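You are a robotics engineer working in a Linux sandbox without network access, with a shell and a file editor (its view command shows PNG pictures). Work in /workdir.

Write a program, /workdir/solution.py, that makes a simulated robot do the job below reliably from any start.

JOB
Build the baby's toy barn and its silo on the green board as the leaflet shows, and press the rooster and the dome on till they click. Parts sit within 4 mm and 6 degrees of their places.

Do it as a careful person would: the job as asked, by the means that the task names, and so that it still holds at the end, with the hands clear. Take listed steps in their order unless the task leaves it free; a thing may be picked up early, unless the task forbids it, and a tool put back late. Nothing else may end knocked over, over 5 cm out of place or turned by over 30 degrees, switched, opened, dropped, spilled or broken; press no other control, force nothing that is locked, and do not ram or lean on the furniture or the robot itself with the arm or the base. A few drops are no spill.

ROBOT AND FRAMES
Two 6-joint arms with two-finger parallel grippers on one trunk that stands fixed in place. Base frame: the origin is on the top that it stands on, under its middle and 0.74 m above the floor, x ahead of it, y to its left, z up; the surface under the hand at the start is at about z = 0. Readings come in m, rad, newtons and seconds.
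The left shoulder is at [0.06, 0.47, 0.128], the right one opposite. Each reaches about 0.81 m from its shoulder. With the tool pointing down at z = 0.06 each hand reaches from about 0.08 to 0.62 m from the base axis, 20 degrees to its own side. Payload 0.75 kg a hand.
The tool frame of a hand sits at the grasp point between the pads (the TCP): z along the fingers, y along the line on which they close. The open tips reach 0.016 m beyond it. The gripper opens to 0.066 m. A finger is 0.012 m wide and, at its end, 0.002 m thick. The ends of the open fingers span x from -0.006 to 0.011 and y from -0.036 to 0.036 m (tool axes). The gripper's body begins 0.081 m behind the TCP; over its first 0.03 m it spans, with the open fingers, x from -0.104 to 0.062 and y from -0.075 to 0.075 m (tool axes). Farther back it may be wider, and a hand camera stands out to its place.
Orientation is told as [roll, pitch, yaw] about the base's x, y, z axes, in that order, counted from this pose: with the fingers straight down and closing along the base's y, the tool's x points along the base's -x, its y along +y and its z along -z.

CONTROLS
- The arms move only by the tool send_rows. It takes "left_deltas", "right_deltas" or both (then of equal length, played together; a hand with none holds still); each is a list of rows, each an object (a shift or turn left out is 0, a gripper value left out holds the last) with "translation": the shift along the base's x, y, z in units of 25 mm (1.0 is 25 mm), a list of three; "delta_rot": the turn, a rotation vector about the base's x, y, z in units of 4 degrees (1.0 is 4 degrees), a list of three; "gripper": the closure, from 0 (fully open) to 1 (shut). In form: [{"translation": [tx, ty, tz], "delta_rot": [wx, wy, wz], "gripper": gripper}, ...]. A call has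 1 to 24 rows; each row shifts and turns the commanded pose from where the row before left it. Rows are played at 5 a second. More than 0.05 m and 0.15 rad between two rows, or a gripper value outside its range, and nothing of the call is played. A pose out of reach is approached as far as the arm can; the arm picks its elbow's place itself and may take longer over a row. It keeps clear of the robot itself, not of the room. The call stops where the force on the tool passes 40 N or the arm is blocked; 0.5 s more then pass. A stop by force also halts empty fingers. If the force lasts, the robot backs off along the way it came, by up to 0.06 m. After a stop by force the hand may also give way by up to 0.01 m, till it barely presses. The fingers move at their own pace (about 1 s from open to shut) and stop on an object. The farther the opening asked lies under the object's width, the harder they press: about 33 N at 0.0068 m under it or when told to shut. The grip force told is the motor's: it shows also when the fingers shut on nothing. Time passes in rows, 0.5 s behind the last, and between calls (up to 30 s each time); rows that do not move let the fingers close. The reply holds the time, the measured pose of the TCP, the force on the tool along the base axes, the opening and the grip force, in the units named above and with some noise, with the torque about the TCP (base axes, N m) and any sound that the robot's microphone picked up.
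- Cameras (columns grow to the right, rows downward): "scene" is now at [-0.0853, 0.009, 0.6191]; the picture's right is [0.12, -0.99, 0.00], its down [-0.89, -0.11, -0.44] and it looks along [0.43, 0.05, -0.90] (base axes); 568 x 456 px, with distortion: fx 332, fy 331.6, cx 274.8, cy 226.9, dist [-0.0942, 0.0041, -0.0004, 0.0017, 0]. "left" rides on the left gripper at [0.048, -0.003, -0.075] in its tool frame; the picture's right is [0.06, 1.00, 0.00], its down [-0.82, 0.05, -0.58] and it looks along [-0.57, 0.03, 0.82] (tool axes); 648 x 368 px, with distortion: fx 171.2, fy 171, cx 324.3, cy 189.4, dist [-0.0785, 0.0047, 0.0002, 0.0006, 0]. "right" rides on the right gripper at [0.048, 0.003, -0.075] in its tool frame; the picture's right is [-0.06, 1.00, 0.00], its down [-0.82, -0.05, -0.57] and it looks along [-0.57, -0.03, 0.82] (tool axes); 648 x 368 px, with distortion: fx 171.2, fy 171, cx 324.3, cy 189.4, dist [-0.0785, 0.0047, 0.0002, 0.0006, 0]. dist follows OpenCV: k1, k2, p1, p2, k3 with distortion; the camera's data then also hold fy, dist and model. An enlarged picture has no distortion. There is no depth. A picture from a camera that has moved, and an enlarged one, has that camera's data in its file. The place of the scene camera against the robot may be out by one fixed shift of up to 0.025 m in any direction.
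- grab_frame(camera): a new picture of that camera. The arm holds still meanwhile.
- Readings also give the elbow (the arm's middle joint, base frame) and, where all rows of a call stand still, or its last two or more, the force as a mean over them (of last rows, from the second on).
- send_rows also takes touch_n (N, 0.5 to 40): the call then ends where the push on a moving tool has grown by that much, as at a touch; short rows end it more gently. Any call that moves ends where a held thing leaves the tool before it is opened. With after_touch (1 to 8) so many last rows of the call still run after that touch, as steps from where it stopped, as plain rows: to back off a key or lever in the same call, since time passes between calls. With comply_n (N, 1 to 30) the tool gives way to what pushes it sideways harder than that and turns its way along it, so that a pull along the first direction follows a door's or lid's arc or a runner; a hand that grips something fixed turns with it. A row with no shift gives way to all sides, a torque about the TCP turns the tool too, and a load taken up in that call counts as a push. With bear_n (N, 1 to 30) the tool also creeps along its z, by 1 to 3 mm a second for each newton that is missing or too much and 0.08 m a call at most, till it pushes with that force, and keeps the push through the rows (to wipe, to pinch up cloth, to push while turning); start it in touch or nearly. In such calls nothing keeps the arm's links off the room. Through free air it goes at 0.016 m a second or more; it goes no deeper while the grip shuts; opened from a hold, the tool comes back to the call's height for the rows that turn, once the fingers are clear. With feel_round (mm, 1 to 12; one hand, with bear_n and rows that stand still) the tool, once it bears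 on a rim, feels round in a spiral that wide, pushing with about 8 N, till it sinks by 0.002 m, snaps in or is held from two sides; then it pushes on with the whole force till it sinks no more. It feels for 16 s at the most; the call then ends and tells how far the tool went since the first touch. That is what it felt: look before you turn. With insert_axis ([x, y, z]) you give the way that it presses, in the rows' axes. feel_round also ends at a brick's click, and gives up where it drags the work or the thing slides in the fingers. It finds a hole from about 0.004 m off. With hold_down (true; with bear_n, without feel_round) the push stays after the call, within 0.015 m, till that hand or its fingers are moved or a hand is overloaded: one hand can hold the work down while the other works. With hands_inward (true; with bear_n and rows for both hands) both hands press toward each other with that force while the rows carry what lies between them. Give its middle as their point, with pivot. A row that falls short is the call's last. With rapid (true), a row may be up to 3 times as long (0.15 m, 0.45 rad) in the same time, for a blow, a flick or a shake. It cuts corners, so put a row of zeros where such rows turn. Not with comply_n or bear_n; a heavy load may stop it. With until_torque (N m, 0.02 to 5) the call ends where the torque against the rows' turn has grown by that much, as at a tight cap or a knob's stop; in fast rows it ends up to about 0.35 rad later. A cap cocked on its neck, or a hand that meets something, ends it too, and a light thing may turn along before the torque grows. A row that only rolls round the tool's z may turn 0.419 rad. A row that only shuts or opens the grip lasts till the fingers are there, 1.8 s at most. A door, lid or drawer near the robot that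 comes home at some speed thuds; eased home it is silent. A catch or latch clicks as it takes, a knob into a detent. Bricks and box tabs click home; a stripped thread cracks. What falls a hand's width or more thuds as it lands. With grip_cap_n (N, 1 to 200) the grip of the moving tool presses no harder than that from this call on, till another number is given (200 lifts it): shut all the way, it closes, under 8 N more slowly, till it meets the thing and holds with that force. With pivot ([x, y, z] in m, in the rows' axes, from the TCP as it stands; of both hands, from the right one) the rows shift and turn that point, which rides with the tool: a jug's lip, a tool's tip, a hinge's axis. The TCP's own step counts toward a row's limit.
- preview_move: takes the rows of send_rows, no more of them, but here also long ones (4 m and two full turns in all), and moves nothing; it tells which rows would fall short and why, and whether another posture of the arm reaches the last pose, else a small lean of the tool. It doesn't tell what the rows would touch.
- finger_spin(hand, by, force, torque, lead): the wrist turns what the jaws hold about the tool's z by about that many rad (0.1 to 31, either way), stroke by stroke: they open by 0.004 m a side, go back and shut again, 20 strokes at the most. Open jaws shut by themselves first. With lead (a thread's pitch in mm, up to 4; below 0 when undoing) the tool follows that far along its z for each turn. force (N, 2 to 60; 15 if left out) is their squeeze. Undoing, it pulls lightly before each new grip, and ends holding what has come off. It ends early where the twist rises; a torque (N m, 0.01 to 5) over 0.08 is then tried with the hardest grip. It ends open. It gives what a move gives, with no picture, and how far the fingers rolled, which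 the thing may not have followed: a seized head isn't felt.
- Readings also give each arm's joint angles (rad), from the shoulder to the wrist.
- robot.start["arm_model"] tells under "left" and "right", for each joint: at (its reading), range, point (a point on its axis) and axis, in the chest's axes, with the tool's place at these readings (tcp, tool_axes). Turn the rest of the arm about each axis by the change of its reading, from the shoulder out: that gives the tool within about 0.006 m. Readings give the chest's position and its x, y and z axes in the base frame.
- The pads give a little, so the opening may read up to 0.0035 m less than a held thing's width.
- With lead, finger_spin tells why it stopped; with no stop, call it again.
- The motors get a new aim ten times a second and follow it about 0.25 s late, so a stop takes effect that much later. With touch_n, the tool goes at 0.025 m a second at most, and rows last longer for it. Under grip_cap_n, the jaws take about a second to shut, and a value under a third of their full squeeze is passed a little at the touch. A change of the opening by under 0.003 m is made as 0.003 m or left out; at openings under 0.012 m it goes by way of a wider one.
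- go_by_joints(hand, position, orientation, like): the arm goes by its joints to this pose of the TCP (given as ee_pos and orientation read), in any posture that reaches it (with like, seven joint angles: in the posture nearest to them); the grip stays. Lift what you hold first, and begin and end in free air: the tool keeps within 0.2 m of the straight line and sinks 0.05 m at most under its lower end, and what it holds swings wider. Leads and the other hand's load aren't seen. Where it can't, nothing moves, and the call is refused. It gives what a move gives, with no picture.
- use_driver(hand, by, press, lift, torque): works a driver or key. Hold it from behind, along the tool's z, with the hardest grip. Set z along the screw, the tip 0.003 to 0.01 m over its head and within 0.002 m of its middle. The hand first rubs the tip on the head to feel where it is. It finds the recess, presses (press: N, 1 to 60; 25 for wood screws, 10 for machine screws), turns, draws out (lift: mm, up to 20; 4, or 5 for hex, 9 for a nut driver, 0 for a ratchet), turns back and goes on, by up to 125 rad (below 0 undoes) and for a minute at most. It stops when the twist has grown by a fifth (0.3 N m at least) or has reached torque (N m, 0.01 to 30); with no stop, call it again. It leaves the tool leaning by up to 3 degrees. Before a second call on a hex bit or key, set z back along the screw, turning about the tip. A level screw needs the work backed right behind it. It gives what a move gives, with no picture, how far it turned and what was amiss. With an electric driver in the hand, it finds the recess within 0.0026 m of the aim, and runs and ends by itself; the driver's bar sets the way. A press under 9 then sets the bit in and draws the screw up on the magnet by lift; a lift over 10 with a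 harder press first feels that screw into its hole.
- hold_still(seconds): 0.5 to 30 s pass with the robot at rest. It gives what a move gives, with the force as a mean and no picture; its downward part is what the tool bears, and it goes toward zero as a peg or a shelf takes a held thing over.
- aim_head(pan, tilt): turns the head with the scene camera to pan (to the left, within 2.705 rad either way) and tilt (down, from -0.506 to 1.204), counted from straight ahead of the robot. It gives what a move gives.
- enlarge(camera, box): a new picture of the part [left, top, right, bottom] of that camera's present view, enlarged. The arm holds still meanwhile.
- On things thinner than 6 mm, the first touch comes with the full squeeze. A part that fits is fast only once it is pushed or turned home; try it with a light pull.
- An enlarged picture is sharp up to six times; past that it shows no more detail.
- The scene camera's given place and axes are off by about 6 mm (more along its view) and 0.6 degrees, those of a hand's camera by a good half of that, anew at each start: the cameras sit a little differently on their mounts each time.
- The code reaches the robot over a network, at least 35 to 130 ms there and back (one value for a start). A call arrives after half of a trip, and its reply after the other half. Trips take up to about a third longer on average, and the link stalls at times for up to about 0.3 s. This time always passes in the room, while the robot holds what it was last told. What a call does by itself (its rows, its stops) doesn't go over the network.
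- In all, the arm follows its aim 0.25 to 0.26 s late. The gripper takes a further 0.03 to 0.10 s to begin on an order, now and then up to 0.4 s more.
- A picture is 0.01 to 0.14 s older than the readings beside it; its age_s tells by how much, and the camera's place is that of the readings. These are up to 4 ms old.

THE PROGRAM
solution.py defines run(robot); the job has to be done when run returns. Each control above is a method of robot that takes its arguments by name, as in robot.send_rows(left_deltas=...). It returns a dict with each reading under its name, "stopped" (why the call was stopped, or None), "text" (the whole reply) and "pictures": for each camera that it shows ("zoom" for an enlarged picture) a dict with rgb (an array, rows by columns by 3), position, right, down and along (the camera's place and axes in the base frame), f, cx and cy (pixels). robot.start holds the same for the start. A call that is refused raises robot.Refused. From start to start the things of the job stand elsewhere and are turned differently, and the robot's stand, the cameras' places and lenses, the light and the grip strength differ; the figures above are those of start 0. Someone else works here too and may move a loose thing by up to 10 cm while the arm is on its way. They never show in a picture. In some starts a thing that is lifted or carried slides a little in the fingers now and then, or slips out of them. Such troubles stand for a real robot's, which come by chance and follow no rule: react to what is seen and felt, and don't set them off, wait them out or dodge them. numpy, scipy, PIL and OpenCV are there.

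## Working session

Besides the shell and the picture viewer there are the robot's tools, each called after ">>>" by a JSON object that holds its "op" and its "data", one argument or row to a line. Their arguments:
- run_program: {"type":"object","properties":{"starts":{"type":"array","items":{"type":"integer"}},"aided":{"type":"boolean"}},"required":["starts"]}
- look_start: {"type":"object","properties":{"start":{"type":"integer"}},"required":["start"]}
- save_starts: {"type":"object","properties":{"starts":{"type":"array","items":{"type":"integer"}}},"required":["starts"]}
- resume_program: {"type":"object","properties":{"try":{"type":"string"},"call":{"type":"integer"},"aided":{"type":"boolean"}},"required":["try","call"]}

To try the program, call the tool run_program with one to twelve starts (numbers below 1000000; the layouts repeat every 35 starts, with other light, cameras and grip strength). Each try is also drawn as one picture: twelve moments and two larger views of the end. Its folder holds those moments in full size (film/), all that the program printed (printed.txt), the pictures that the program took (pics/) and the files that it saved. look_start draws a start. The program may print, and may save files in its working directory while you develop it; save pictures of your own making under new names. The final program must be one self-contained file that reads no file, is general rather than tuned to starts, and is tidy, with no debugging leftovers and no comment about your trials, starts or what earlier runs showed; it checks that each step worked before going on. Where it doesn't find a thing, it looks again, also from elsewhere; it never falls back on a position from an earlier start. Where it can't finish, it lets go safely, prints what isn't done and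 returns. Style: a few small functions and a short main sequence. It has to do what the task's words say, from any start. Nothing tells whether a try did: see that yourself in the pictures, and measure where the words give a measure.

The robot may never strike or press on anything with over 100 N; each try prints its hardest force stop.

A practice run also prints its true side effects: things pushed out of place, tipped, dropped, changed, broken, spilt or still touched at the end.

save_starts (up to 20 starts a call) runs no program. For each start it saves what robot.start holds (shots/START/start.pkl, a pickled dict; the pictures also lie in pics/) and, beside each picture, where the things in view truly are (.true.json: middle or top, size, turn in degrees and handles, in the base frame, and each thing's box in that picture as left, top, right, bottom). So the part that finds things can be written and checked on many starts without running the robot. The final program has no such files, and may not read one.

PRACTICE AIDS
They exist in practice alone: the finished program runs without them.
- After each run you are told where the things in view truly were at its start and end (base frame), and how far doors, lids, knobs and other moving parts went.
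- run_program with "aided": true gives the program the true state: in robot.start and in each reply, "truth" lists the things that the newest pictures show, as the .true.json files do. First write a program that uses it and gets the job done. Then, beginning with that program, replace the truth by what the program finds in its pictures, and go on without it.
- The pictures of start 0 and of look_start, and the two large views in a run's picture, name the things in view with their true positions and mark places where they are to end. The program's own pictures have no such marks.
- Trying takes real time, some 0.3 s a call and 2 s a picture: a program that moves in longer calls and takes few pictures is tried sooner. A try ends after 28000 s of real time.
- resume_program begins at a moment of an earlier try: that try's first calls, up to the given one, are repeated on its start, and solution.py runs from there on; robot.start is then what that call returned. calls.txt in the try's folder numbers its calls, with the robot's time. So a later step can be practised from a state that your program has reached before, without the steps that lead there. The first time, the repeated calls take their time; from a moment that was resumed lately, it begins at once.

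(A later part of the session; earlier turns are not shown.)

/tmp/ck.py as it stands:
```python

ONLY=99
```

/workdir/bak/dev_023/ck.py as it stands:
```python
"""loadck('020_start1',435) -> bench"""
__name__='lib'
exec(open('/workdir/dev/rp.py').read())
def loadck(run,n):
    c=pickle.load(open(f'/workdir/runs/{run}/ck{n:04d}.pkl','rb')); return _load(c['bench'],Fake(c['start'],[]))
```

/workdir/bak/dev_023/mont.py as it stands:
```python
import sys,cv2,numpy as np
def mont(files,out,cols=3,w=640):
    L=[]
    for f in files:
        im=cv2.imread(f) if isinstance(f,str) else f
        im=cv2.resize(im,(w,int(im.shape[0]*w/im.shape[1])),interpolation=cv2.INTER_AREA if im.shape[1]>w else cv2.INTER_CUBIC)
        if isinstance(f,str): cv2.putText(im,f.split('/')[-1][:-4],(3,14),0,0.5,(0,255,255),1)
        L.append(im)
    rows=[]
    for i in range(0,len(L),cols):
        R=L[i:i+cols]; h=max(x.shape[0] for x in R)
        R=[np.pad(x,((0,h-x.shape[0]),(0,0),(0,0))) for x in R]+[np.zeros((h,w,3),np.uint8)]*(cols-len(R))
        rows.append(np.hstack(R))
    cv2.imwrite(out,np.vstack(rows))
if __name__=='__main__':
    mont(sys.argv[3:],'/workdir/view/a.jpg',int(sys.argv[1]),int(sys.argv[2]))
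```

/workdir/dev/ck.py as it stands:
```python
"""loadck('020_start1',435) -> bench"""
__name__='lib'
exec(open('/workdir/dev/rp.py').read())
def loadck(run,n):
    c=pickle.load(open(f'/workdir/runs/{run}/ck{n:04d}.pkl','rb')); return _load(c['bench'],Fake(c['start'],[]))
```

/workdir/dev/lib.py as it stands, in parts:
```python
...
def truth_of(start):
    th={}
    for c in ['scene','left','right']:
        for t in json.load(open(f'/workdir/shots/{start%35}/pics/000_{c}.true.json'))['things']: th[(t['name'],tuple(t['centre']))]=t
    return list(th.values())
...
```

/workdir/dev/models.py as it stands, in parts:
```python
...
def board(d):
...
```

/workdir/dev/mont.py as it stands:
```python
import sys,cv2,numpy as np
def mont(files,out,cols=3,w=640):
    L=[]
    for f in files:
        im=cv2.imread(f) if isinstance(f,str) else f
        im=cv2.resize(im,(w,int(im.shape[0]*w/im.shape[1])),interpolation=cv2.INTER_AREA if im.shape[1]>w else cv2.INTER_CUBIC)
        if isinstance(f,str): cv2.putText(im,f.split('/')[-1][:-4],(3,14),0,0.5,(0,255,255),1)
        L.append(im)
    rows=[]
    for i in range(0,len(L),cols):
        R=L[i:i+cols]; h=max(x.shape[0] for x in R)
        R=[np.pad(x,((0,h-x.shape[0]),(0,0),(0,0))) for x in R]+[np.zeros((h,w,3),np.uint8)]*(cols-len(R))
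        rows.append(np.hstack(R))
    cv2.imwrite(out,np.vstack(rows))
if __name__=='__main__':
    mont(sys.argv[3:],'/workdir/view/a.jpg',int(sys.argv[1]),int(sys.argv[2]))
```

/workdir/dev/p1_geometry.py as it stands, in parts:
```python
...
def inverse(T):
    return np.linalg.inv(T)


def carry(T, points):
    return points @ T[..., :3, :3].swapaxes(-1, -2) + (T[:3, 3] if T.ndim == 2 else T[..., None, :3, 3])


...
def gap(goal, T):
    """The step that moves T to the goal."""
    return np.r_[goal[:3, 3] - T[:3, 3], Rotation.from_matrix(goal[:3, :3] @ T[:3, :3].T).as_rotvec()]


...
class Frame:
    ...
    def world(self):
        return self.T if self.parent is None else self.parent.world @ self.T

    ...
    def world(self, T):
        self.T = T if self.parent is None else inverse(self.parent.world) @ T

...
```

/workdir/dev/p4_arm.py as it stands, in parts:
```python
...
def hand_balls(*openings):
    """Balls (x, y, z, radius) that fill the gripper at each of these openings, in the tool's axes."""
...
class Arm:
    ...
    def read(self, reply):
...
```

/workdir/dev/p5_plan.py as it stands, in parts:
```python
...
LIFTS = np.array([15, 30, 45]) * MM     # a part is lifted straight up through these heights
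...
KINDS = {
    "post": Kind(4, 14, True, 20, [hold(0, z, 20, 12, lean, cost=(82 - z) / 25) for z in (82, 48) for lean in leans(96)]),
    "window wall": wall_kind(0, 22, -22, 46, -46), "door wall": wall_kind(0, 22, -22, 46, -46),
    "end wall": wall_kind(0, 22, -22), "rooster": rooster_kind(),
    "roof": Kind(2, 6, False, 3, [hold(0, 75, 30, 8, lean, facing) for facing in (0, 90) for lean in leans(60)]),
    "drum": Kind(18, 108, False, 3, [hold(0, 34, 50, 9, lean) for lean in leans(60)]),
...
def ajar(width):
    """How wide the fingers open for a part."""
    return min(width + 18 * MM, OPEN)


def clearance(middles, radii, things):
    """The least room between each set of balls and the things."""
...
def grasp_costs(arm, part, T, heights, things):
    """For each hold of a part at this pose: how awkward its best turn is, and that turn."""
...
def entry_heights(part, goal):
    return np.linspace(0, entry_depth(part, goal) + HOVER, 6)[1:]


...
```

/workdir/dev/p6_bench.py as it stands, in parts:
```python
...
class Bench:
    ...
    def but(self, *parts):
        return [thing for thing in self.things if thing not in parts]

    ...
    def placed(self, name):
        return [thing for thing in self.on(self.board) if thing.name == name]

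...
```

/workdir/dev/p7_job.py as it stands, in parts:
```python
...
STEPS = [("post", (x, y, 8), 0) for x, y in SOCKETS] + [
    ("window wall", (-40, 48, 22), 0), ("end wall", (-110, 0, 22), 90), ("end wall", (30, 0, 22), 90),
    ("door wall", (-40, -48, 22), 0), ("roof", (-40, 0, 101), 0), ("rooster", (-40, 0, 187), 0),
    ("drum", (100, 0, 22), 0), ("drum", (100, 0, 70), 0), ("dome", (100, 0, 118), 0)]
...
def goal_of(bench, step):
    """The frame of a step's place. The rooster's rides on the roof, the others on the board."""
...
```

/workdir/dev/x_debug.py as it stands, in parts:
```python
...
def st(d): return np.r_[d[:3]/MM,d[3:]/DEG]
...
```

```bash
cd /workdir; cat > /tmp/d1.py <<'E'
exec(open('/workdir/dev/ck.py').read())
for run,n in (('025_start43',671),('025_start50',710),('025_start65',750)):
    b=loadck(run,n); goal=goal_of(b,STEPS[-1]); part=[t for t in b.things if t.name=='dome'][0]
    print(run,'dome',part.place*1000,'goal',goal.place*1000)
    for d in b.placed('drum'): print('  drum',st(gap(inverse(b.board.world)@d.world,np.eye(4))))
    for arm in b.arms:
        print(' ',arm.name,'pick',grasp_costs(arm,part,part.world,LIFTS,b.but(part))[0])
        print(' ',arm.name,'place',grasp_costs(arm,part,goal.world,entry_heights(part,goal.world),b.but(part))[0])
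    kind=KINDS['dome']
    for i in (3,5,7):
        hb=hand_balls(kind.widths[i],ajar(kind.widths[i])); m=carry(goal.world@kind.turns@kind.holds[i],hb[:,:3])
        print('   lean',i,[(t.name,round(clearance(m,hb[:,3],[t]).max()*1000,1)) for t in b.but(part) if t.name in('drum','board','roof')])
E
python3 /tmp/d1.py; grep -E "====|Mishap|LEG|HAND|PLACED" runs/025_start65/log.txt | sed -n '30,60p' | cut -c1-200
```

```text
025_start43 dome [  25.62 -266.64   20.35] goal [ 240.69 -195.94  118.34]
  drum [99.44  0.18 69.89 -0.24 -0.12 59.93]
  drum [99.63 -0.02 21.95 -0.01 -0.04 79.68]
  left pick [inf inf inf inf inf inf inf inf inf inf inf]
  left place [inf inf inf inf inf inf inf inf inf inf inf]
  right pick [inf inf inf inf inf inf inf inf inf inf inf]
  right place [ inf  inf  inf 3.09 2.72 2.42 2.64 2.89 3.16 3.45 3.76]
   lean 3 [('board', np.float64(20.8)), ('roof', np.float64(47.1)), ('drum', np.float64(3.0)), ('drum', np.float64(50.9))]
   lean 5 [('board', np.float64(20.8)), ('roof', np.float64(34.2)), ('drum', np.float64(4.4)), ('drum', np.float64(52.4))]
   lean 7 [('board', np.float64(21.0)), ('roof', np.float64(46.6)), ('drum', np.float64(3.2)), ('drum', np.float64(51.1))]
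025_start50 dome [150.78 -62.34  22.63] goal [164.85 189.36 117.76]
  drum [ 99.71   0.64  70.23   0.03  -0.45 -19.59]
  drum [ 99.74   0.48  21.95   0.35  -0.29 -60.12]
  left pick [inf inf inf inf inf inf inf inf inf inf inf]
  left place [ inf  inf  inf  inf  inf 2.97  inf  inf  inf  inf  inf]
  right pick [inf inf inf inf inf inf inf inf inf inf inf]
  right place [  inf   inf 12.01   inf   inf   inf   inf   inf   inf   inf   inf]
   lean 3 [('board', np.float64(20.8)), ('drum', np.float64(2.6)), ('drum', np.float64(50.9)), ('roof', np.float64(47.4))]
   lean 5 [('board', np.float64(20.8)), ('drum', np.float64(4.0)), ('drum', np.float64(52.3)), ('roof', np.float64(35.0))]
   lean 7 [('board', np.float64(21.0)), ('drum', np.float64(2.8)), ('drum', np.float64(51.1)), ('roof', np.float64(46.9))]
025_start65 dome [ 139.48 -364.7     2.38] goal [377.67 108.1  117.44]
  drum [100.13   0.03  22.04   0.12   0.1  -59.81]
  drum [ 99.66   0.18  70.43   0.06   0.21 160.02]
  left pick [inf inf inf inf inf inf inf inf inf inf inf]
  left place [ inf  inf  inf  inf  inf 2.75 2.98  inf  inf  inf  inf]
  right pick [ inf  inf  inf 2.58  inf 3.2  0.77 0.63 0.9   inf  inf]
  right place [inf inf inf inf inf inf inf inf inf inf inf]
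   lean 3 [('board', np.float64(20.8)), ('drum', np.float64(50.8)), ('drum', np.float64(2.4)), ('roof', np.float64(47.7))]
   lean 5 [('board', np.float64(20.8)), ('drum', np.float64(52.3)), ('drum', np.float64(3.9)), ('roof', np.float64(34.9))]
   lean 7 [('board', np.float64(21.0)), ('drum', np.float64(51.0)), ('drum', np.float64(2.7)), ('roof', np.float64(46.8))]
==== STEP 9 roof call 543 t656
LEG roof right cost 0.3 spot False axis [-0.4  0.  -0.9] [ 1.  -0.  83.3]
PLACED roof [-0.6  0.7  1.1  0.1  0.2  0.1]
==== STEP 10 rooster call 577 t701
LEG rooster right cost 8.0 spot False axis [-0. -1.  0.] [ 0.  10.9  3.1]
HANDOVER direct inf pass 3.3
PLACED rooster [ 0.3  0.   0.4 -0.6 -0.6  0.1]
==== STEP 11 drum call 631 t784
LEG drum left cost 0.7 spot False axis [-0.3 -0.5 -0.8] [ 1.   1.8 41.1]
PLACED drum [0.  0.1 0.  0.  0.1 0.2]
==== STEP 12 drum call 686 t855
LEG drum right cost 2.1 spot True axis [ 0.  0. -1.] [-1.9  1.6 41. ]
LEG drum left cost 0.1 spot False axis [ 0.2  0.  -1. ] [ 1.   0.  41.4]
PLACED drum [ 0.4 -0.1  0.4  0.2 -0.   0. ]
==== STEP 13 dome call 750 t954
LEG dome right cost 7.1 spot True axis [-0.1 -0.2 -1. ] [ 2.4  4.2 19.2]
LEG dome left cost 3.6 spot False axis [ 0.  0. -1.] [ 2.5  0.  20. ]
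LEG dome left cost 3.9 spot False axis [ 0.  0. -1.] [ 0.4 -2.5 20. ]
LEG dome left cost 3.9 spot False axis [ 0.  0. -1.] [-2.5  0.  20. ]
Mishap: no hand got a good hold of the dome
==== RECOVER call 830 t1072
==== STEP 13 dome call 840 t1082
LEG dome left cost 3.8 spot False axis [ 0.  0. -1.] [ 0.4  2.5 20. ]
LEG dome right cost 21.2 spot True axis [ 0.  0. -1.] [-1.2  2.2 20. ]
LEG dome right cost 21.2 spot True axis [ 0.  0. -1.] [-1.2  2.2 20. ]
LEG dome right cost 21.2 spot True axis [ 0.  0. -1.] [ 0.4  2.5 20. ]
Mishap: no hand got a good hold of the dome
==== RECOVER call 926 t1212
==== STEP 13 dome call 937 t1224
LEG dome right cost 21.0 spot True axis [ 0.  0. -1.] [-1.9  1.6 20. ]
LEG dome right cost 21.1 spot True axis [ 0.  0. -1.] [-1.9  1.6 20. ]
```

```bash
cd /workdir; for r in 43 50 65 46; do grep -E "^S[0-9]+ .*dome" runs/025_start$r/log.txt | head -5 | cut -c1-200; python3 - <<E
exec(open('/workdir/dev/lib.py').read())
for t in truth_of($r):
    if 'dome' in t['name']: print(t['centre'],t['tilt'])
E
done; ls runs/025_start43 | grep -v '^[LSc][0-9k]'
```

```text
S015 c49 dome True [  25.6 -266.6   20.4] yaw 1.0 up -1.00 pics 1 None
[0.024, -0.26, 0.017] 0
S015 c49 dome True [150.9 -62.4  22.4] yaw -0.4 up -1.00 pics 1 None
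[0.145, -0.059, 0.017] 0
S015 c52 dome True [ 139.6 -365.     2.2] yaw 1.9 up 1.00 pics 1 None
[0.14, -0.36, 0.017] 0
S015 c49 dome True [ 487.7 -297.3    0.5] yaw -0.5 up 1.00 pics 1 None
[0.483, -0.291, 0.017] 0
calls.txt
film
film.png
log.txt
pics
printed.txt
solution.py
```

```bash
cd /workdir; grep -n -E "====|Mishap|LEG|HAND|PLACED|^L0|^S0" runs/025_start61/log.txt | sed -n '1,75p' | cut -c1-260
```

```text
1:S001 c9 board True [328.8 -92.7  18. ] yaw -116.9 up 1.00 pics 1 None
2:L002 c16 t20 l hand[-8.5 3.2 2.8 -2.6 1.9 1.4] board[0.  0.1 0.  0.  0. -0. ]0.99/469,0.92/560
3:L003 c19 t23 l hand[0.3 0.3 -0.4 0.1 -0.  0.2] board[0. -0. 0. 0. -0. -0.]0.02/227,0.03/444
4:L004 c22 t27 l hand[1.2 0.3 -0.6 0.4 -0.4 0.1] board[-0.1 0.  0.1 -0.  0.  0. ]0.02/559,0.01/478
5:L005 c25 t32 l hand[0. -1.7 0.8 -0.2 -0.2 0.1] board[0. -0. 0. 0. 0. -0.]0.02/328,0.02/508
6:L006 c31 t44 r hand[60.8 42.3 -1.7 1.5 -1.2 -2.2] board[-0. -0.1 0.  0. -0.  0. ]0.02/559,0.40/344
7:L007 c34 t47 r hand[-0.5 6.1 1.9 1.2 1.9 0.3] board[0.1 -0.1 -0.2 0. -0.  0. ]0.01/559,0.94/479
8:L008 c37 t51 r hand[9.1 -4.2 -2.1 -1.4 2.4 -1.3] board[-0.1 0.3 -0.1 -0. -0.1 0. ]0.04/300,0.97/538
9:L009 c40 t56 r hand[8.3 -0.7 5.5 -0.5 -0. -0.1] board[-0.3 0.2 -0.1 -0. -0.  0. ]0.02/473,0.99/464
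10:S010 c44 stand True [305.4 163.5  -0.6] yaw -92.8 up 1.00 pics 1 None
11:S011 c45 holder True [245.4 361.    0.1] yaw -121.2 up 1.00 pics 1 None
12:S012 c46 roof True [ 453.4 -423.9    1.6] yaw 159.7 up 1.00 pics 1 None
13:S013 c47 drum True [  93.6 -246.7    1. ] yaw -0.3 up 1.00 pics 1 None
14:S014 c48 drum True [ 250.3 -415.4    1.2] yaw 5.7 up 1.00 pics 1 None
15:S015 c49 dome True [ 392.1 -576.1    1. ] yaw -1.1 up 1.00 pics 1 None
16:S016 c50 rooster False [ 130.2 -574.8   -0. ] yaw 0.0 up 1.00 pics 1 None
17:S017 c53 rooster False [ 128.1 -568.9   -2.2] yaw -7.5 up 1.00 pics 1 None
18:S018 c55 rooster False [0. 0. 0.] yaw 0.0 up 1.00 pics 0 None
19:S019 c58 rooster True [ 175.9 -527.6   11. ] yaw 14.3 up -0.16 pics 1 right
20:==== STEP 1 post call 60 t80
21:LEG post left cost 0.9 spot False axis [-0.  -0.4 -0.9] [ 0.   3.9 84.6]
22:L020 c64 t88 l hand[-4.9 -0.8 0.8 -0.8 0.6 -0.1] holde[0.  0.  0.  0.1 -0.  0. ]0.98/147,1.00/96 post[-0.1 0.2 -0.1 0.1 0. -0.3]0.97/241,0.91/178
23:L021 c67 t91 l hand[-0.4 0.6 -0. -0. -0. -0. ] holde[-0. -0.  0.1 0. -0. -0. ]0.99/147,0.99/85 post[0.1 -0. -0.1 -0. -0.1 -0.2]0.97/231,0.90/172
25:L022 c72 t98 l hand[0.  0.1 0.1 -0.1 0.  0. ] post[-0.2 -0.3 -0.2 0.2 0.  0. ]0.95/235,0.90/168
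26:L023 c78 t111 l hand[3.6 1. -5.2 -0.6 0.4 -0. ] obs[-1.8 1.8 0.7 0.5 -0.2 0.7] board[-2.5 -0.5 -0.1 -0.  0.  0.3]0.03/552,0.00/113,0.97/328 post[-0.1 -0. -0.2 0.2 -0.1 -0.4]0.98/168,0.86/169,0.30/220
27:Mishap: the board or the post is not where it was
28:==== RECOVER call 78 t111
29:S024 c96 board True [ 255.4 -128.9    0.2] yaw -113.5 up 1.00 pics 1 None
30:==== STEP 1 post call 98 t137
31:L025 c100 t137 l hand[3.8 0.6 1.9 -0.2 0.4 -0. ] post[-0.3 0.1 -0.3 -0. -0.2 -0.1]0.86/170,0.88/170
32:L026 c106 t149 l hand[-1.1 -0.8 1. -0.1 0.2 -0.2] obs[0.5 0.  1.1 0.3 0.2 -0.4] board[0.1 -0. -0.1 -0. -0. -0. ]0.99/533,1.00/111,0.08/455 post[0.6 -0.3 -0.2 0.3 0.3 -0.1]0.91/111,0.91/168,0.10/222
35:L027 c113 t158 l hand[0.3 0.4 1. -0.  0.1 0.1] obs[-1.  0.3 -1.6 0.  0.3 0. ] board[0.1 0.1 -0.  0.  0. -0. ]0.94/86,1.00/34,0.04/166 post[-0.2 0.2 0.3 -0.2 -0.  0.1]0.99/98,0.90/168,0.00/229
38:L028 c117 t164 l hand[0.4 0.3 -0.4 -0.1 -0. -0.1] obs[-0.2 0.2 -0.5 -0.  0.1 0. ] board[0.1 0. -0.  0.  0.  0. ]0.96/68,1.00/34,0.03/156 post[-0.  0.1 0.2 -0.1 0.  0.1]1.00/70,0.94/155,0.00/202
41:L029 c121 t169 l hand[-0.6 -0.3 0.  0.1 -0.  0.1] obs[-0.1 0. -0.3 0.  0.1 0. ] board[-0.3 -0. -0. -0.  0. -0. ]0.96/69,1.00/33,0.04/151 post[0. 0. 0. -0. 0. 0.]1.00/55,0.90/150,0.00/188
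43:L030 c126 t177 l hand[-0.1 0.2 0.3 -0.  0. -0.1] obs[-0.1 0. -0.3 0.  0. -0. ] board[0.3 -0.1 -0. -0.  0. -0. ]0.97/68,0.97/90,0.04/142 post[-0. -0.2 -0.9 -0.3 -0.  0.5]0.97/133,0.97/155,0.00/245
44:PLACED post [-0.2 -0.1 -0.5  0.1  0.1  0.6]
45:==== STEP 2 post call 126 t177
46:LEG post left cost 0.1 spot False axis [-0.  -0.2 -1. ] [ 0.   3.3 85.4]
47:L031 c131 t190 l hand[-2.7 1.3 -0.6 -0.3 0.3 0.1] holde[0.1 0.1 -0.  0.1 -0.  0. ]0.99/154,1.00/110 post[-0.  0.  0.  0. -0. -0.2]0.85/235,0.80/156
48:L032 c134 t192 l hand[0.1 0.  0.5 -0.1 -0.1 -0.1] holde[-0.1 -0.2 0.2 -0.  0. -0. ]1.00/154,0.98/94 post[0.1 -0. -0.2 0. -0.1 0.2]0.83/206,0.92/133
50:L033 c139 t199 l hand[-0.3 0.2 0.2 0.1 0.  0. ] post[-0.2 -0.5 -0.2 0.3 -0.2 0.1]0.94/201,0.90/129
51:L034 c145 t211 l hand[-0. -0.5 -1.1 -0.4 0.4 -0.1] obs[1.4 0.5 2.2 0.1 -0.6 0.1] board[-0.3 -0.1 0.1 0. -0.  0. ]0.98/479,0.98/169,0.07/398 post[0.3 0.2 0.3 -0.1 0.2 0. ]0.98/205,0.97/129,0.00/232
54:L035 c153 t222 l hand[-0.1 0.1 0.9 0.1 -0.  0.1] obs[0.  0.8 -0.9 -0.  0.2 -0. ] board[-0.  0.3 -0. -0. -0. -0. ]0.92/139,1.00/30,0.04/129 post[-0.1 -0. -0.3 0. -0.1 -0.1]0.97/200,0.96/129,0.00/231
57:L036 c157 t228 l hand[-0.2 -0.1 -0.4 -0. -0.  0. ] obs[-0.1 0.3 -0.4 0.  0.  0. ] board[0. 0. 0. -0. 0. -0.]0.96/126,0.97/39,0.04/113 post[-0.  0.  0.4 -0.  0.1 -0.1]0.98/165,0.95/115,0.00/204
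60:L037 c161 t234 l hand[0.3 -0.2 0.3 -0.1 0.1 -0.1] obs[-0.  0.1 -0.6 0. -0.  0. ] board[0. -0.2 0.1 0.  0.  0. ]0.93/126,1.00/28,0.12/130 post[-0. 0. -0. -0. -0. 0.]0.98/161,0.94/113,0.00/197
62:L038 c166 t241 l hand[0.1 -0.1 0.2 0.1 -0.1 0. ] obs[0.1 0.2 -0.4 -0.  0. -0. ] board[0.1 0. -0.1 0.  0.  0. ]0.95/131,1.00/62,0.00/59 post[-0.3 -0.4 -2. -0.3 -0.1 0.5]0.96/251,0.99/165,0.00/246
63:PLACED post [-0.1 -0.2 -0.9 -0.1  0.2  0.5]
64:==== STEP 3 post call 166 t241
65:LEG post left cost 7.0 spot False axis [-0.  -0.4 -0.9] [ 0.   3.9 84.6]
66:L039 c170 t253 l hand[-0.5 0.7 0.1 -0.1 0.  0. ] holde[-1.5 1. -0.1 -0.  0. -0. ]1.00/159,1.00/109 post[0.  0.  0.  0.1 0. -0.1]0.87/147,0.86/150
67:L040 c173 t256 l hand[-0.1 0.2 0.1 0.  0.  0. ] holde[-0.1 -0.2 0.2 -0.  0.  0. ]0.99/159,1.00/102 post[0.  0.1 0.1 0.1 0. -0.4]0.87/129,0.81/170
69:L041 c178 t262 l hand[-0. -0.1 0.3 -0.  0. -0. ] post[-0.7 0.2 -0. -0. -0.2 -0.3]0.78/133,0.83/173
70:HANDOVER direct inf pass 4.5
71:L042 c182 t271 l hand[0.7 -1.3 -0.4 -0.1 -0.1 0.2] post[0.1 0.1 -0.2 0.1 0. -0.4]0.80/230,0.97/172
72:L043 c186 t276 r hand[-2. -2.4 1.6 0.1 -0.2 -0. ] obs[0.9 0.4 -2.9 0.2 0.3 0.1] post[-0.3 -0.  0.3 0.1 -0.1 -0.1]0.82/231,0.23/141,0.92/172
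73:L044 c190 t281 r hand[-2.2 0.1 -1.9 -0.1 -0. -0.1] obs[1.  0.5 -2.2 0.1 0.2 0.1] post[-0. -0.1 0.3 -0.  0.1 0.1]0.88/225,0.24/140,0.94/173
75:Mishap: the post was not gripped well
76:==== RECOVER call 192 t286
77:==== STEP 3 post call 210 t306
78:L045 c212 t306 l hand[-0.3 1.  3.1 -0.2 -0.5 -0.1] post[0.1 -0.1 -0.4 -0.1 -0.1 0.3]0.80/177,0.87/173
79:HANDOVER direct inf pass 4.8
80:L046 c215 t310 l hand[-1. -0.4 1. -0.3 -0.3 -0.1] post[-2.1 -0.1 -0.5 -0.1 0.4 0.3]0.97/241,0.44/170
81:L047 c219 t315 r hand[-3.8 4.4 -1.3 0.  0.1 0.5] obs[0.5 0.1 0.7 -0.3 -0.2 -0.1] post[2.3 0.  0.2 0.1 -0.4 -0.2]0.97/114,0.22/138,0.96/172
82:L048 c223 t318 r hand[0.4 1. -1.1 -0.2 -0.2 -0.2] obs[-0. -0.2 0.5 -0.1 -0.1 -0. ] post[0.1 -0. -0. -0.  0. -0.1]0.89/63,0.23/140,0.95/171
84:Mishap: the post was not gripped well
85:==== RECOVER call 225 t325
86:==== STEP 3 post call 243 t346
87:L049 c245 t346 l hand[-0.3 2.5 -1.  0.2 -0.  0.1] post[-0.1 -0. -0.2 -0. -0.1 0.2]0.87/175,0.89/171
88:HANDOVER direct inf pass 5.5
89:L050 c248 t351 l hand[-0. -1.7 0.2 0.1 -0. -0.1] post[-0.3 0.2 0.8 0.  0. -0.3]0.80/127,0.97/173
90:L051 c252 t356 r hand[1.8 0.8 0.5 0.1 0.1 -0.3] obs[-0.5 -1.1 1. -0.2 -0.3 0.1] post[0.1 -0. -0.3 0.1 0. -0.2]0.70/125,0.26/111,0.96/173
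91:L052 c256 t361 r hand[0.4 -0.1 -0.4 -0.1 0.  0.1] obs[-0.1 -0.7 0.3 -0. -0.1 -0. ] post[-0. -0.1 0. -0. -0.  0.1]0.77/124,0.17/110,0.98/173
93:Mishap: the post was not gripped well
94:==== RECOVER call 258 t368
95:==== STEP 3 post call 276 t389
```

```bash
cd /workdir; python3 dev/rp.py 025_start61 L043 L044
```

```text
L043 hand [-2.  -2.4  1.7  0.1 -0.2 -0.1] post[-0.3 -0.   0.3  0.1 -0.1 -0.1]0.69/544
L044 hand [-2.2  0.1 -1.9 -0.1 -0.1 -0.1] post[-0.1 -0.1  0.3 -0.   0.1  0.1]0.72/540
```

```bash
cd /workdir; cat > /tmp/s1.py <<'E'
import re,glob,collections
low=collections.Counter(); tot=collections.Counter()
for f in sorted(glob.glob('/workdir/runs/025_*/log.txt')):
    if 'start61' in f: continue
    step=''
    for line in open(f):
        if line.startswith('===='): step=line[5:22].strip()
        if not line.startswith('L'): continue
        for m in re.finditer(r' ([a-z ]{4,5})\[[^\]]*\]((?:\d\.\d\d/\d+,?)+)',line):
            sup=[(float(a),int(b)) for a,b in re.findall(r'(\d\.\d\d)/(\d+)',m.group(2))]
            for i,(s,c) in enumerate(sup):
                if c>30:
                    tot[m.group(1),i]+=1
                    if s<0.4:
                        low[m.group(1),i]+=1
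                        if i==0 : print(f[14:25],step,line[:14],m.group(1),m.group(2))
for k in sorted(tot): print(k,low[k],tot[k],end='; ')
E
python3 /tmp/s1.py; for r in 40 50 52 46; do grep -E "^S0.* (roof|drum) |Mishap" runs/025_start$r/log.txt | cut -c1-100; done
```

```text
025_start40 STEP 9 roof call L103 c468 t586 roof 0.10/449,0.15/379
025_start40 STEP 12 drum call L144 c690 t865 board 0.38/34,0.93/61,0.94/18
025_start43 STEP 12 drum call L138 c654 t806 board 0.39/44,0.80/101,1.00/14
025_start46 STEP 11 drum call L123 c552 t742 drum 0.02/176,0.00/165
025_start47 STEP 6 end wall c L077 c358 t428 end w 0.03/32,0.52/103,0.86/117
025_start49 STEP 8 door wall L130 c606 t822 post 0.25/105,0.98/42,0.36/74
025_start49 STEP 8 door wall L131 c610 t826 post 0.15/66,0.86/42,0.36/84
025_start50 STEP 9 roof call L103 c457 t568 roof 0.24/472,0.27/358
025_start52 STEP 9 roof call L103 c480 t613 roof 0.05/422,0.12/393
('board', 0) 2 993; ('board', 1) 1 1027; ('board', 2) 0 933; ('dome', 0) 0 109; ('dome', 1) 0 392; ('dome', 2) 0 38; ('door ', 0) 0 141; ('door ', 1) 8 144; ('door ', 2) 0 111; ('drum', 0) 1 208; ('drum', 1) 1 261; ('drum', 2) 0 147; ('end w', 0) 1 245; ('end w', 1) 54 313; ('end w', 2) 0 240; ('holde', 0) 0 86; ('holde', 1) 0 88; ('post', 0) 2 935; ('post', 1) 6 897; ('post', 2) 26 989; ('roof', 0) 3 120; ('roof', 1) 3 120; ('roof', 2) 0 84; ('roost', 0) 0 121; ('roost', 1) 11 128; ('roost', 2) 0 73; ('stand', 0) 0 88; ('stand', 1) 0 88; ('windo', 0) 0 150; ('windo', 1) 28 151; ('windo', 2) 0 116; S012 c47 roof True [ 435.9 -175.     0. ] yaw 99.8 up 1.00 pics 1 None
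S013 c48 drum True [160.   -1.7  -1.4] yaw 0.4 up 1.00 pics 1 None
S014 c49 drum True [  90.9 -177.8   -2.9] yaw 0.1 up 1.00 pics 1 None
Mishap: the roof is not where it was
S012 c46 roof True [ 373.7 -195.3    2. ] yaw 171.3 up 1.00 pics 1 None
S013 c47 drum True [ 155.4 -327.2    2.5] yaw -1.5 up 1.00 pics 1 None
S014 c48 drum True [ 510.8 -358.     0.9] yaw -1.0 up 1.00 pics 1 None
Mishap: the roof is not where it was
S012 c50 roof True [ 440.1 -344.3    2.7] yaw 139.7 up 1.00 pics 1 None
S013 c51 drum True [ 135.6 -189.3   -1.9] yaw -4.7 up 1.00 pics 1 None
S014 c52 drum True [376.9 -89.1  -0.8] yaw 1.1 up 1.00 pics 1 None
Mishap: the roof is not where it was
S012 c46 roof True [ 352.1 -192.    -3.8] yaw 80.2 up 1.00 pics 1 None
S013 c47 drum True [ 319.2 -384.6    0.1] yaw -0.1 up 1.00 pics 1 None
S014 c48 drum True [ 113.9 -252.4   -0.7] yaw 3.0 up 1.00 pics 1 None
Mishap: the drum is not where it was
Mishap: no hand got a good hold of the dome
```

```bash
cd /workdir; for r in 40 50 52; do grep -A9 "STEP 9 roof" runs/025_start$r/log.txt | cut -c1-200 | head -12; done;  grep -A9 "STEP 11" runs/025_start46/log.txt | cut -c1-200 | head -12; grep -E "^S[1-9]" runs/025_start{40,50,52,46}/log.txt | cut -c1-150
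```

```text
==== STEP 9 roof call 464 t576
LEG roof right cost 0.6 spot False axis [ 0.6  0.  -0.8] [-2.7  0.  82.9]
L103 c468 t586 r hand[2.3 -2.  2.4 0.3 -0. -0.2] roof[-2.3 -0.3 1.5 0.1 0.7 -0.6]0.10/449,0.15/379
Mishap: the roof is not where it was
==== RECOVER call 468 t586
S104 c483 roof True [ 341.7 -185.4    0.6] yaw 99.5 up 1.00 pics 1 None
==== STEP 9 roof call 485 t598
LEG roof right cost 0.6 spot False axis [ 0.6 -0.  -0.8] [-6.7  0.  80. ]
L105 c488 t602 r hand[0.7 -0.7 -0.1 0.1 0. -0. ] roof[-0.2 0.  0.2 -0. -0. -0. ]0.76/450,0.97/366
L106 c491 t605 r hand[-0.1 0.1 0.1 -0.1 -0.1 0. ] roof[0. 0. 0. 0. -0. -0.]0.77/422,0.97/352
     settle 0 z-1.1
L107 c496 t611 r hand[-0.2 -0.2 0.3 0.1 0. -0.1] roof[-0. -0.2 0.4 0.2 0.2 0.1]0.77/390,0.96/263
==== STEP 9 roof call 453 t559
LEG roof right cost 1.3 spot False axis [-0.  -0.7 -0.7] [ 0.   4.3 82.2]
L103 c457 t568 r hand[0. -5.3 -1.3 -0.2 0.3 -0.2] roof[2.8 15.7 0.1 0.1 -0.  2.4]0.24/472,0.27/358
Mishap: the roof is not where it was
==== RECOVER call 457 t568
S104 c472 roof True [ 468.  -189.5    3. ] yaw -6.3 up 1.00 pics 1 None
==== STEP 9 roof call 474 t581
LEG roof right cost 1.5 spot False axis [ 0.   0.7 -0.7] [-0.  -4.3 82.2]
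L105 c477 t585 r hand[-0.4 0.2 0.7 0.3 0.2 0.3] roof[0.6 -0.3 -0.6 -0.  0.1 -0.1]0.95/471,0.95/279
L106 c480 t588 r hand[-0.2 0.  0.3 0.  0.  0. ] roof[-0.1 0.1 -0.1 -0.  0. -0. ]0.95/441,0.96/263
     settle 0 x0.4
L107 c485 t594 r hand[-0.4 0.1 0.2 -0.  0. -0.1] roof[-0.5 -0.1 0.3 0.1 -0.1 -0.1]0.92/395,0.85/233
==== STEP 9 roof call 476 t603
LEG roof right cost 0.7 spot False axis [-0.  -0.6 -0.8] [ 0.   2.7 82.9]
L103 c480 t613 r hand[0.6 0.4 6.  0.5 -0.4 -0.1] roof[0.6 0.6 -1.3 0.3 0.8 0.3]0.05/422,0.12/393
Mishap: the roof is not where it was
==== RECOVER call 480 t613
S104 c495 roof True [ 512.6 -362.5    2.2] yaw 139.5 up 1.00 pics 1 None
==== STEP 9 roof call 497 t626
LEG roof right cost 1.4 spot False axis [-0.  -0.6 -0.8] [ 0.   2.7 82.9]
L105 c500 t629 r hand[-1.4 1.3 0.4 0.  0.3 -0.1] roof[0.5 -0.3 -0.3 -0.1 -0.2 0.1]0.91/426,0.82/388
L106 c503 t632 r hand[-0.3 -0.1 0. -0.1 0.1 0.1] roof[-0.1 0.1 0.1 -0. -0. -0. ]0.91/382,0.89/366
     settle 0 y0.1
L107 c508 t638 r hand[-0.4 0.4 0.1 -0. -0.2 -0.2] roof[-0.4 0.  0.2 0.1 -0.1 0.1]0.87/318,0.87/300
==== STEP 11 drum call 548 t731
LEG drum right cost 0.9 spot False axis [ 0.1  0.6 -0.8] [-0.4 -2.1 41.1]
L123 c552 t742 r hand[1.2 -3.  0. -0.2 0.1 -0.2] drum[-0.7 1. -0.3 -0. -0. -0. ]0.02/176,0.00/165
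Mishap: the drum is not where it was
==== RECOVER call 552 t742
S124 c565 drum True [ 348.7 -455.7    0.2] yaw 5.0 up 1.00 pics 1 None
==== STEP 11 drum call 567 t755
LEG drum right cost 0.9 spot False axis [-0.3 -0.5 -0.8] [ 1.   1.8 41.1]
L125 c570 t761 r hand[2.1 1. -0.4 -0.3 -0.4 -0.1] drum[-0.6 0.5 0.8 -0.1 0.1 0.5]0.95/146,0.83/163
L126 c573 t763 r hand[-0.3 0.4 0.4 0.2 0.1 0.1] drum[0. -0. -0. -0. 0. 0.]0.96/96,0.71/164
     settle 0 z-0.6
L127 c578 t770 r hand[0.2 0.2 0. -0.  0. -0. ] drum[-0.2 -0.2 0.4 0.1 0.1 -0.1]0.95/78,0.72/165
runs/025_start40/log.txt:S104 c483 roof True [ 341.7 -185.4    0.6] yaw 99.5 up 1.00 pics 1 None
runs/025_start50/log.txt:S104 c472 roof True [ 468.  -189.5    3. ] yaw -6.3 up 1.00 pics 1 None
runs/025_start52/log.txt:S104 c495 roof True [ 512.6 -362.5    2.2] yaw 139.5 up 1.00 pics 1 None
runs/025_start46/log.txt:S124 c565 drum True [ 348.7 -455.7    0.2] yaw 5.0 up 1.00 pics 1 None
```

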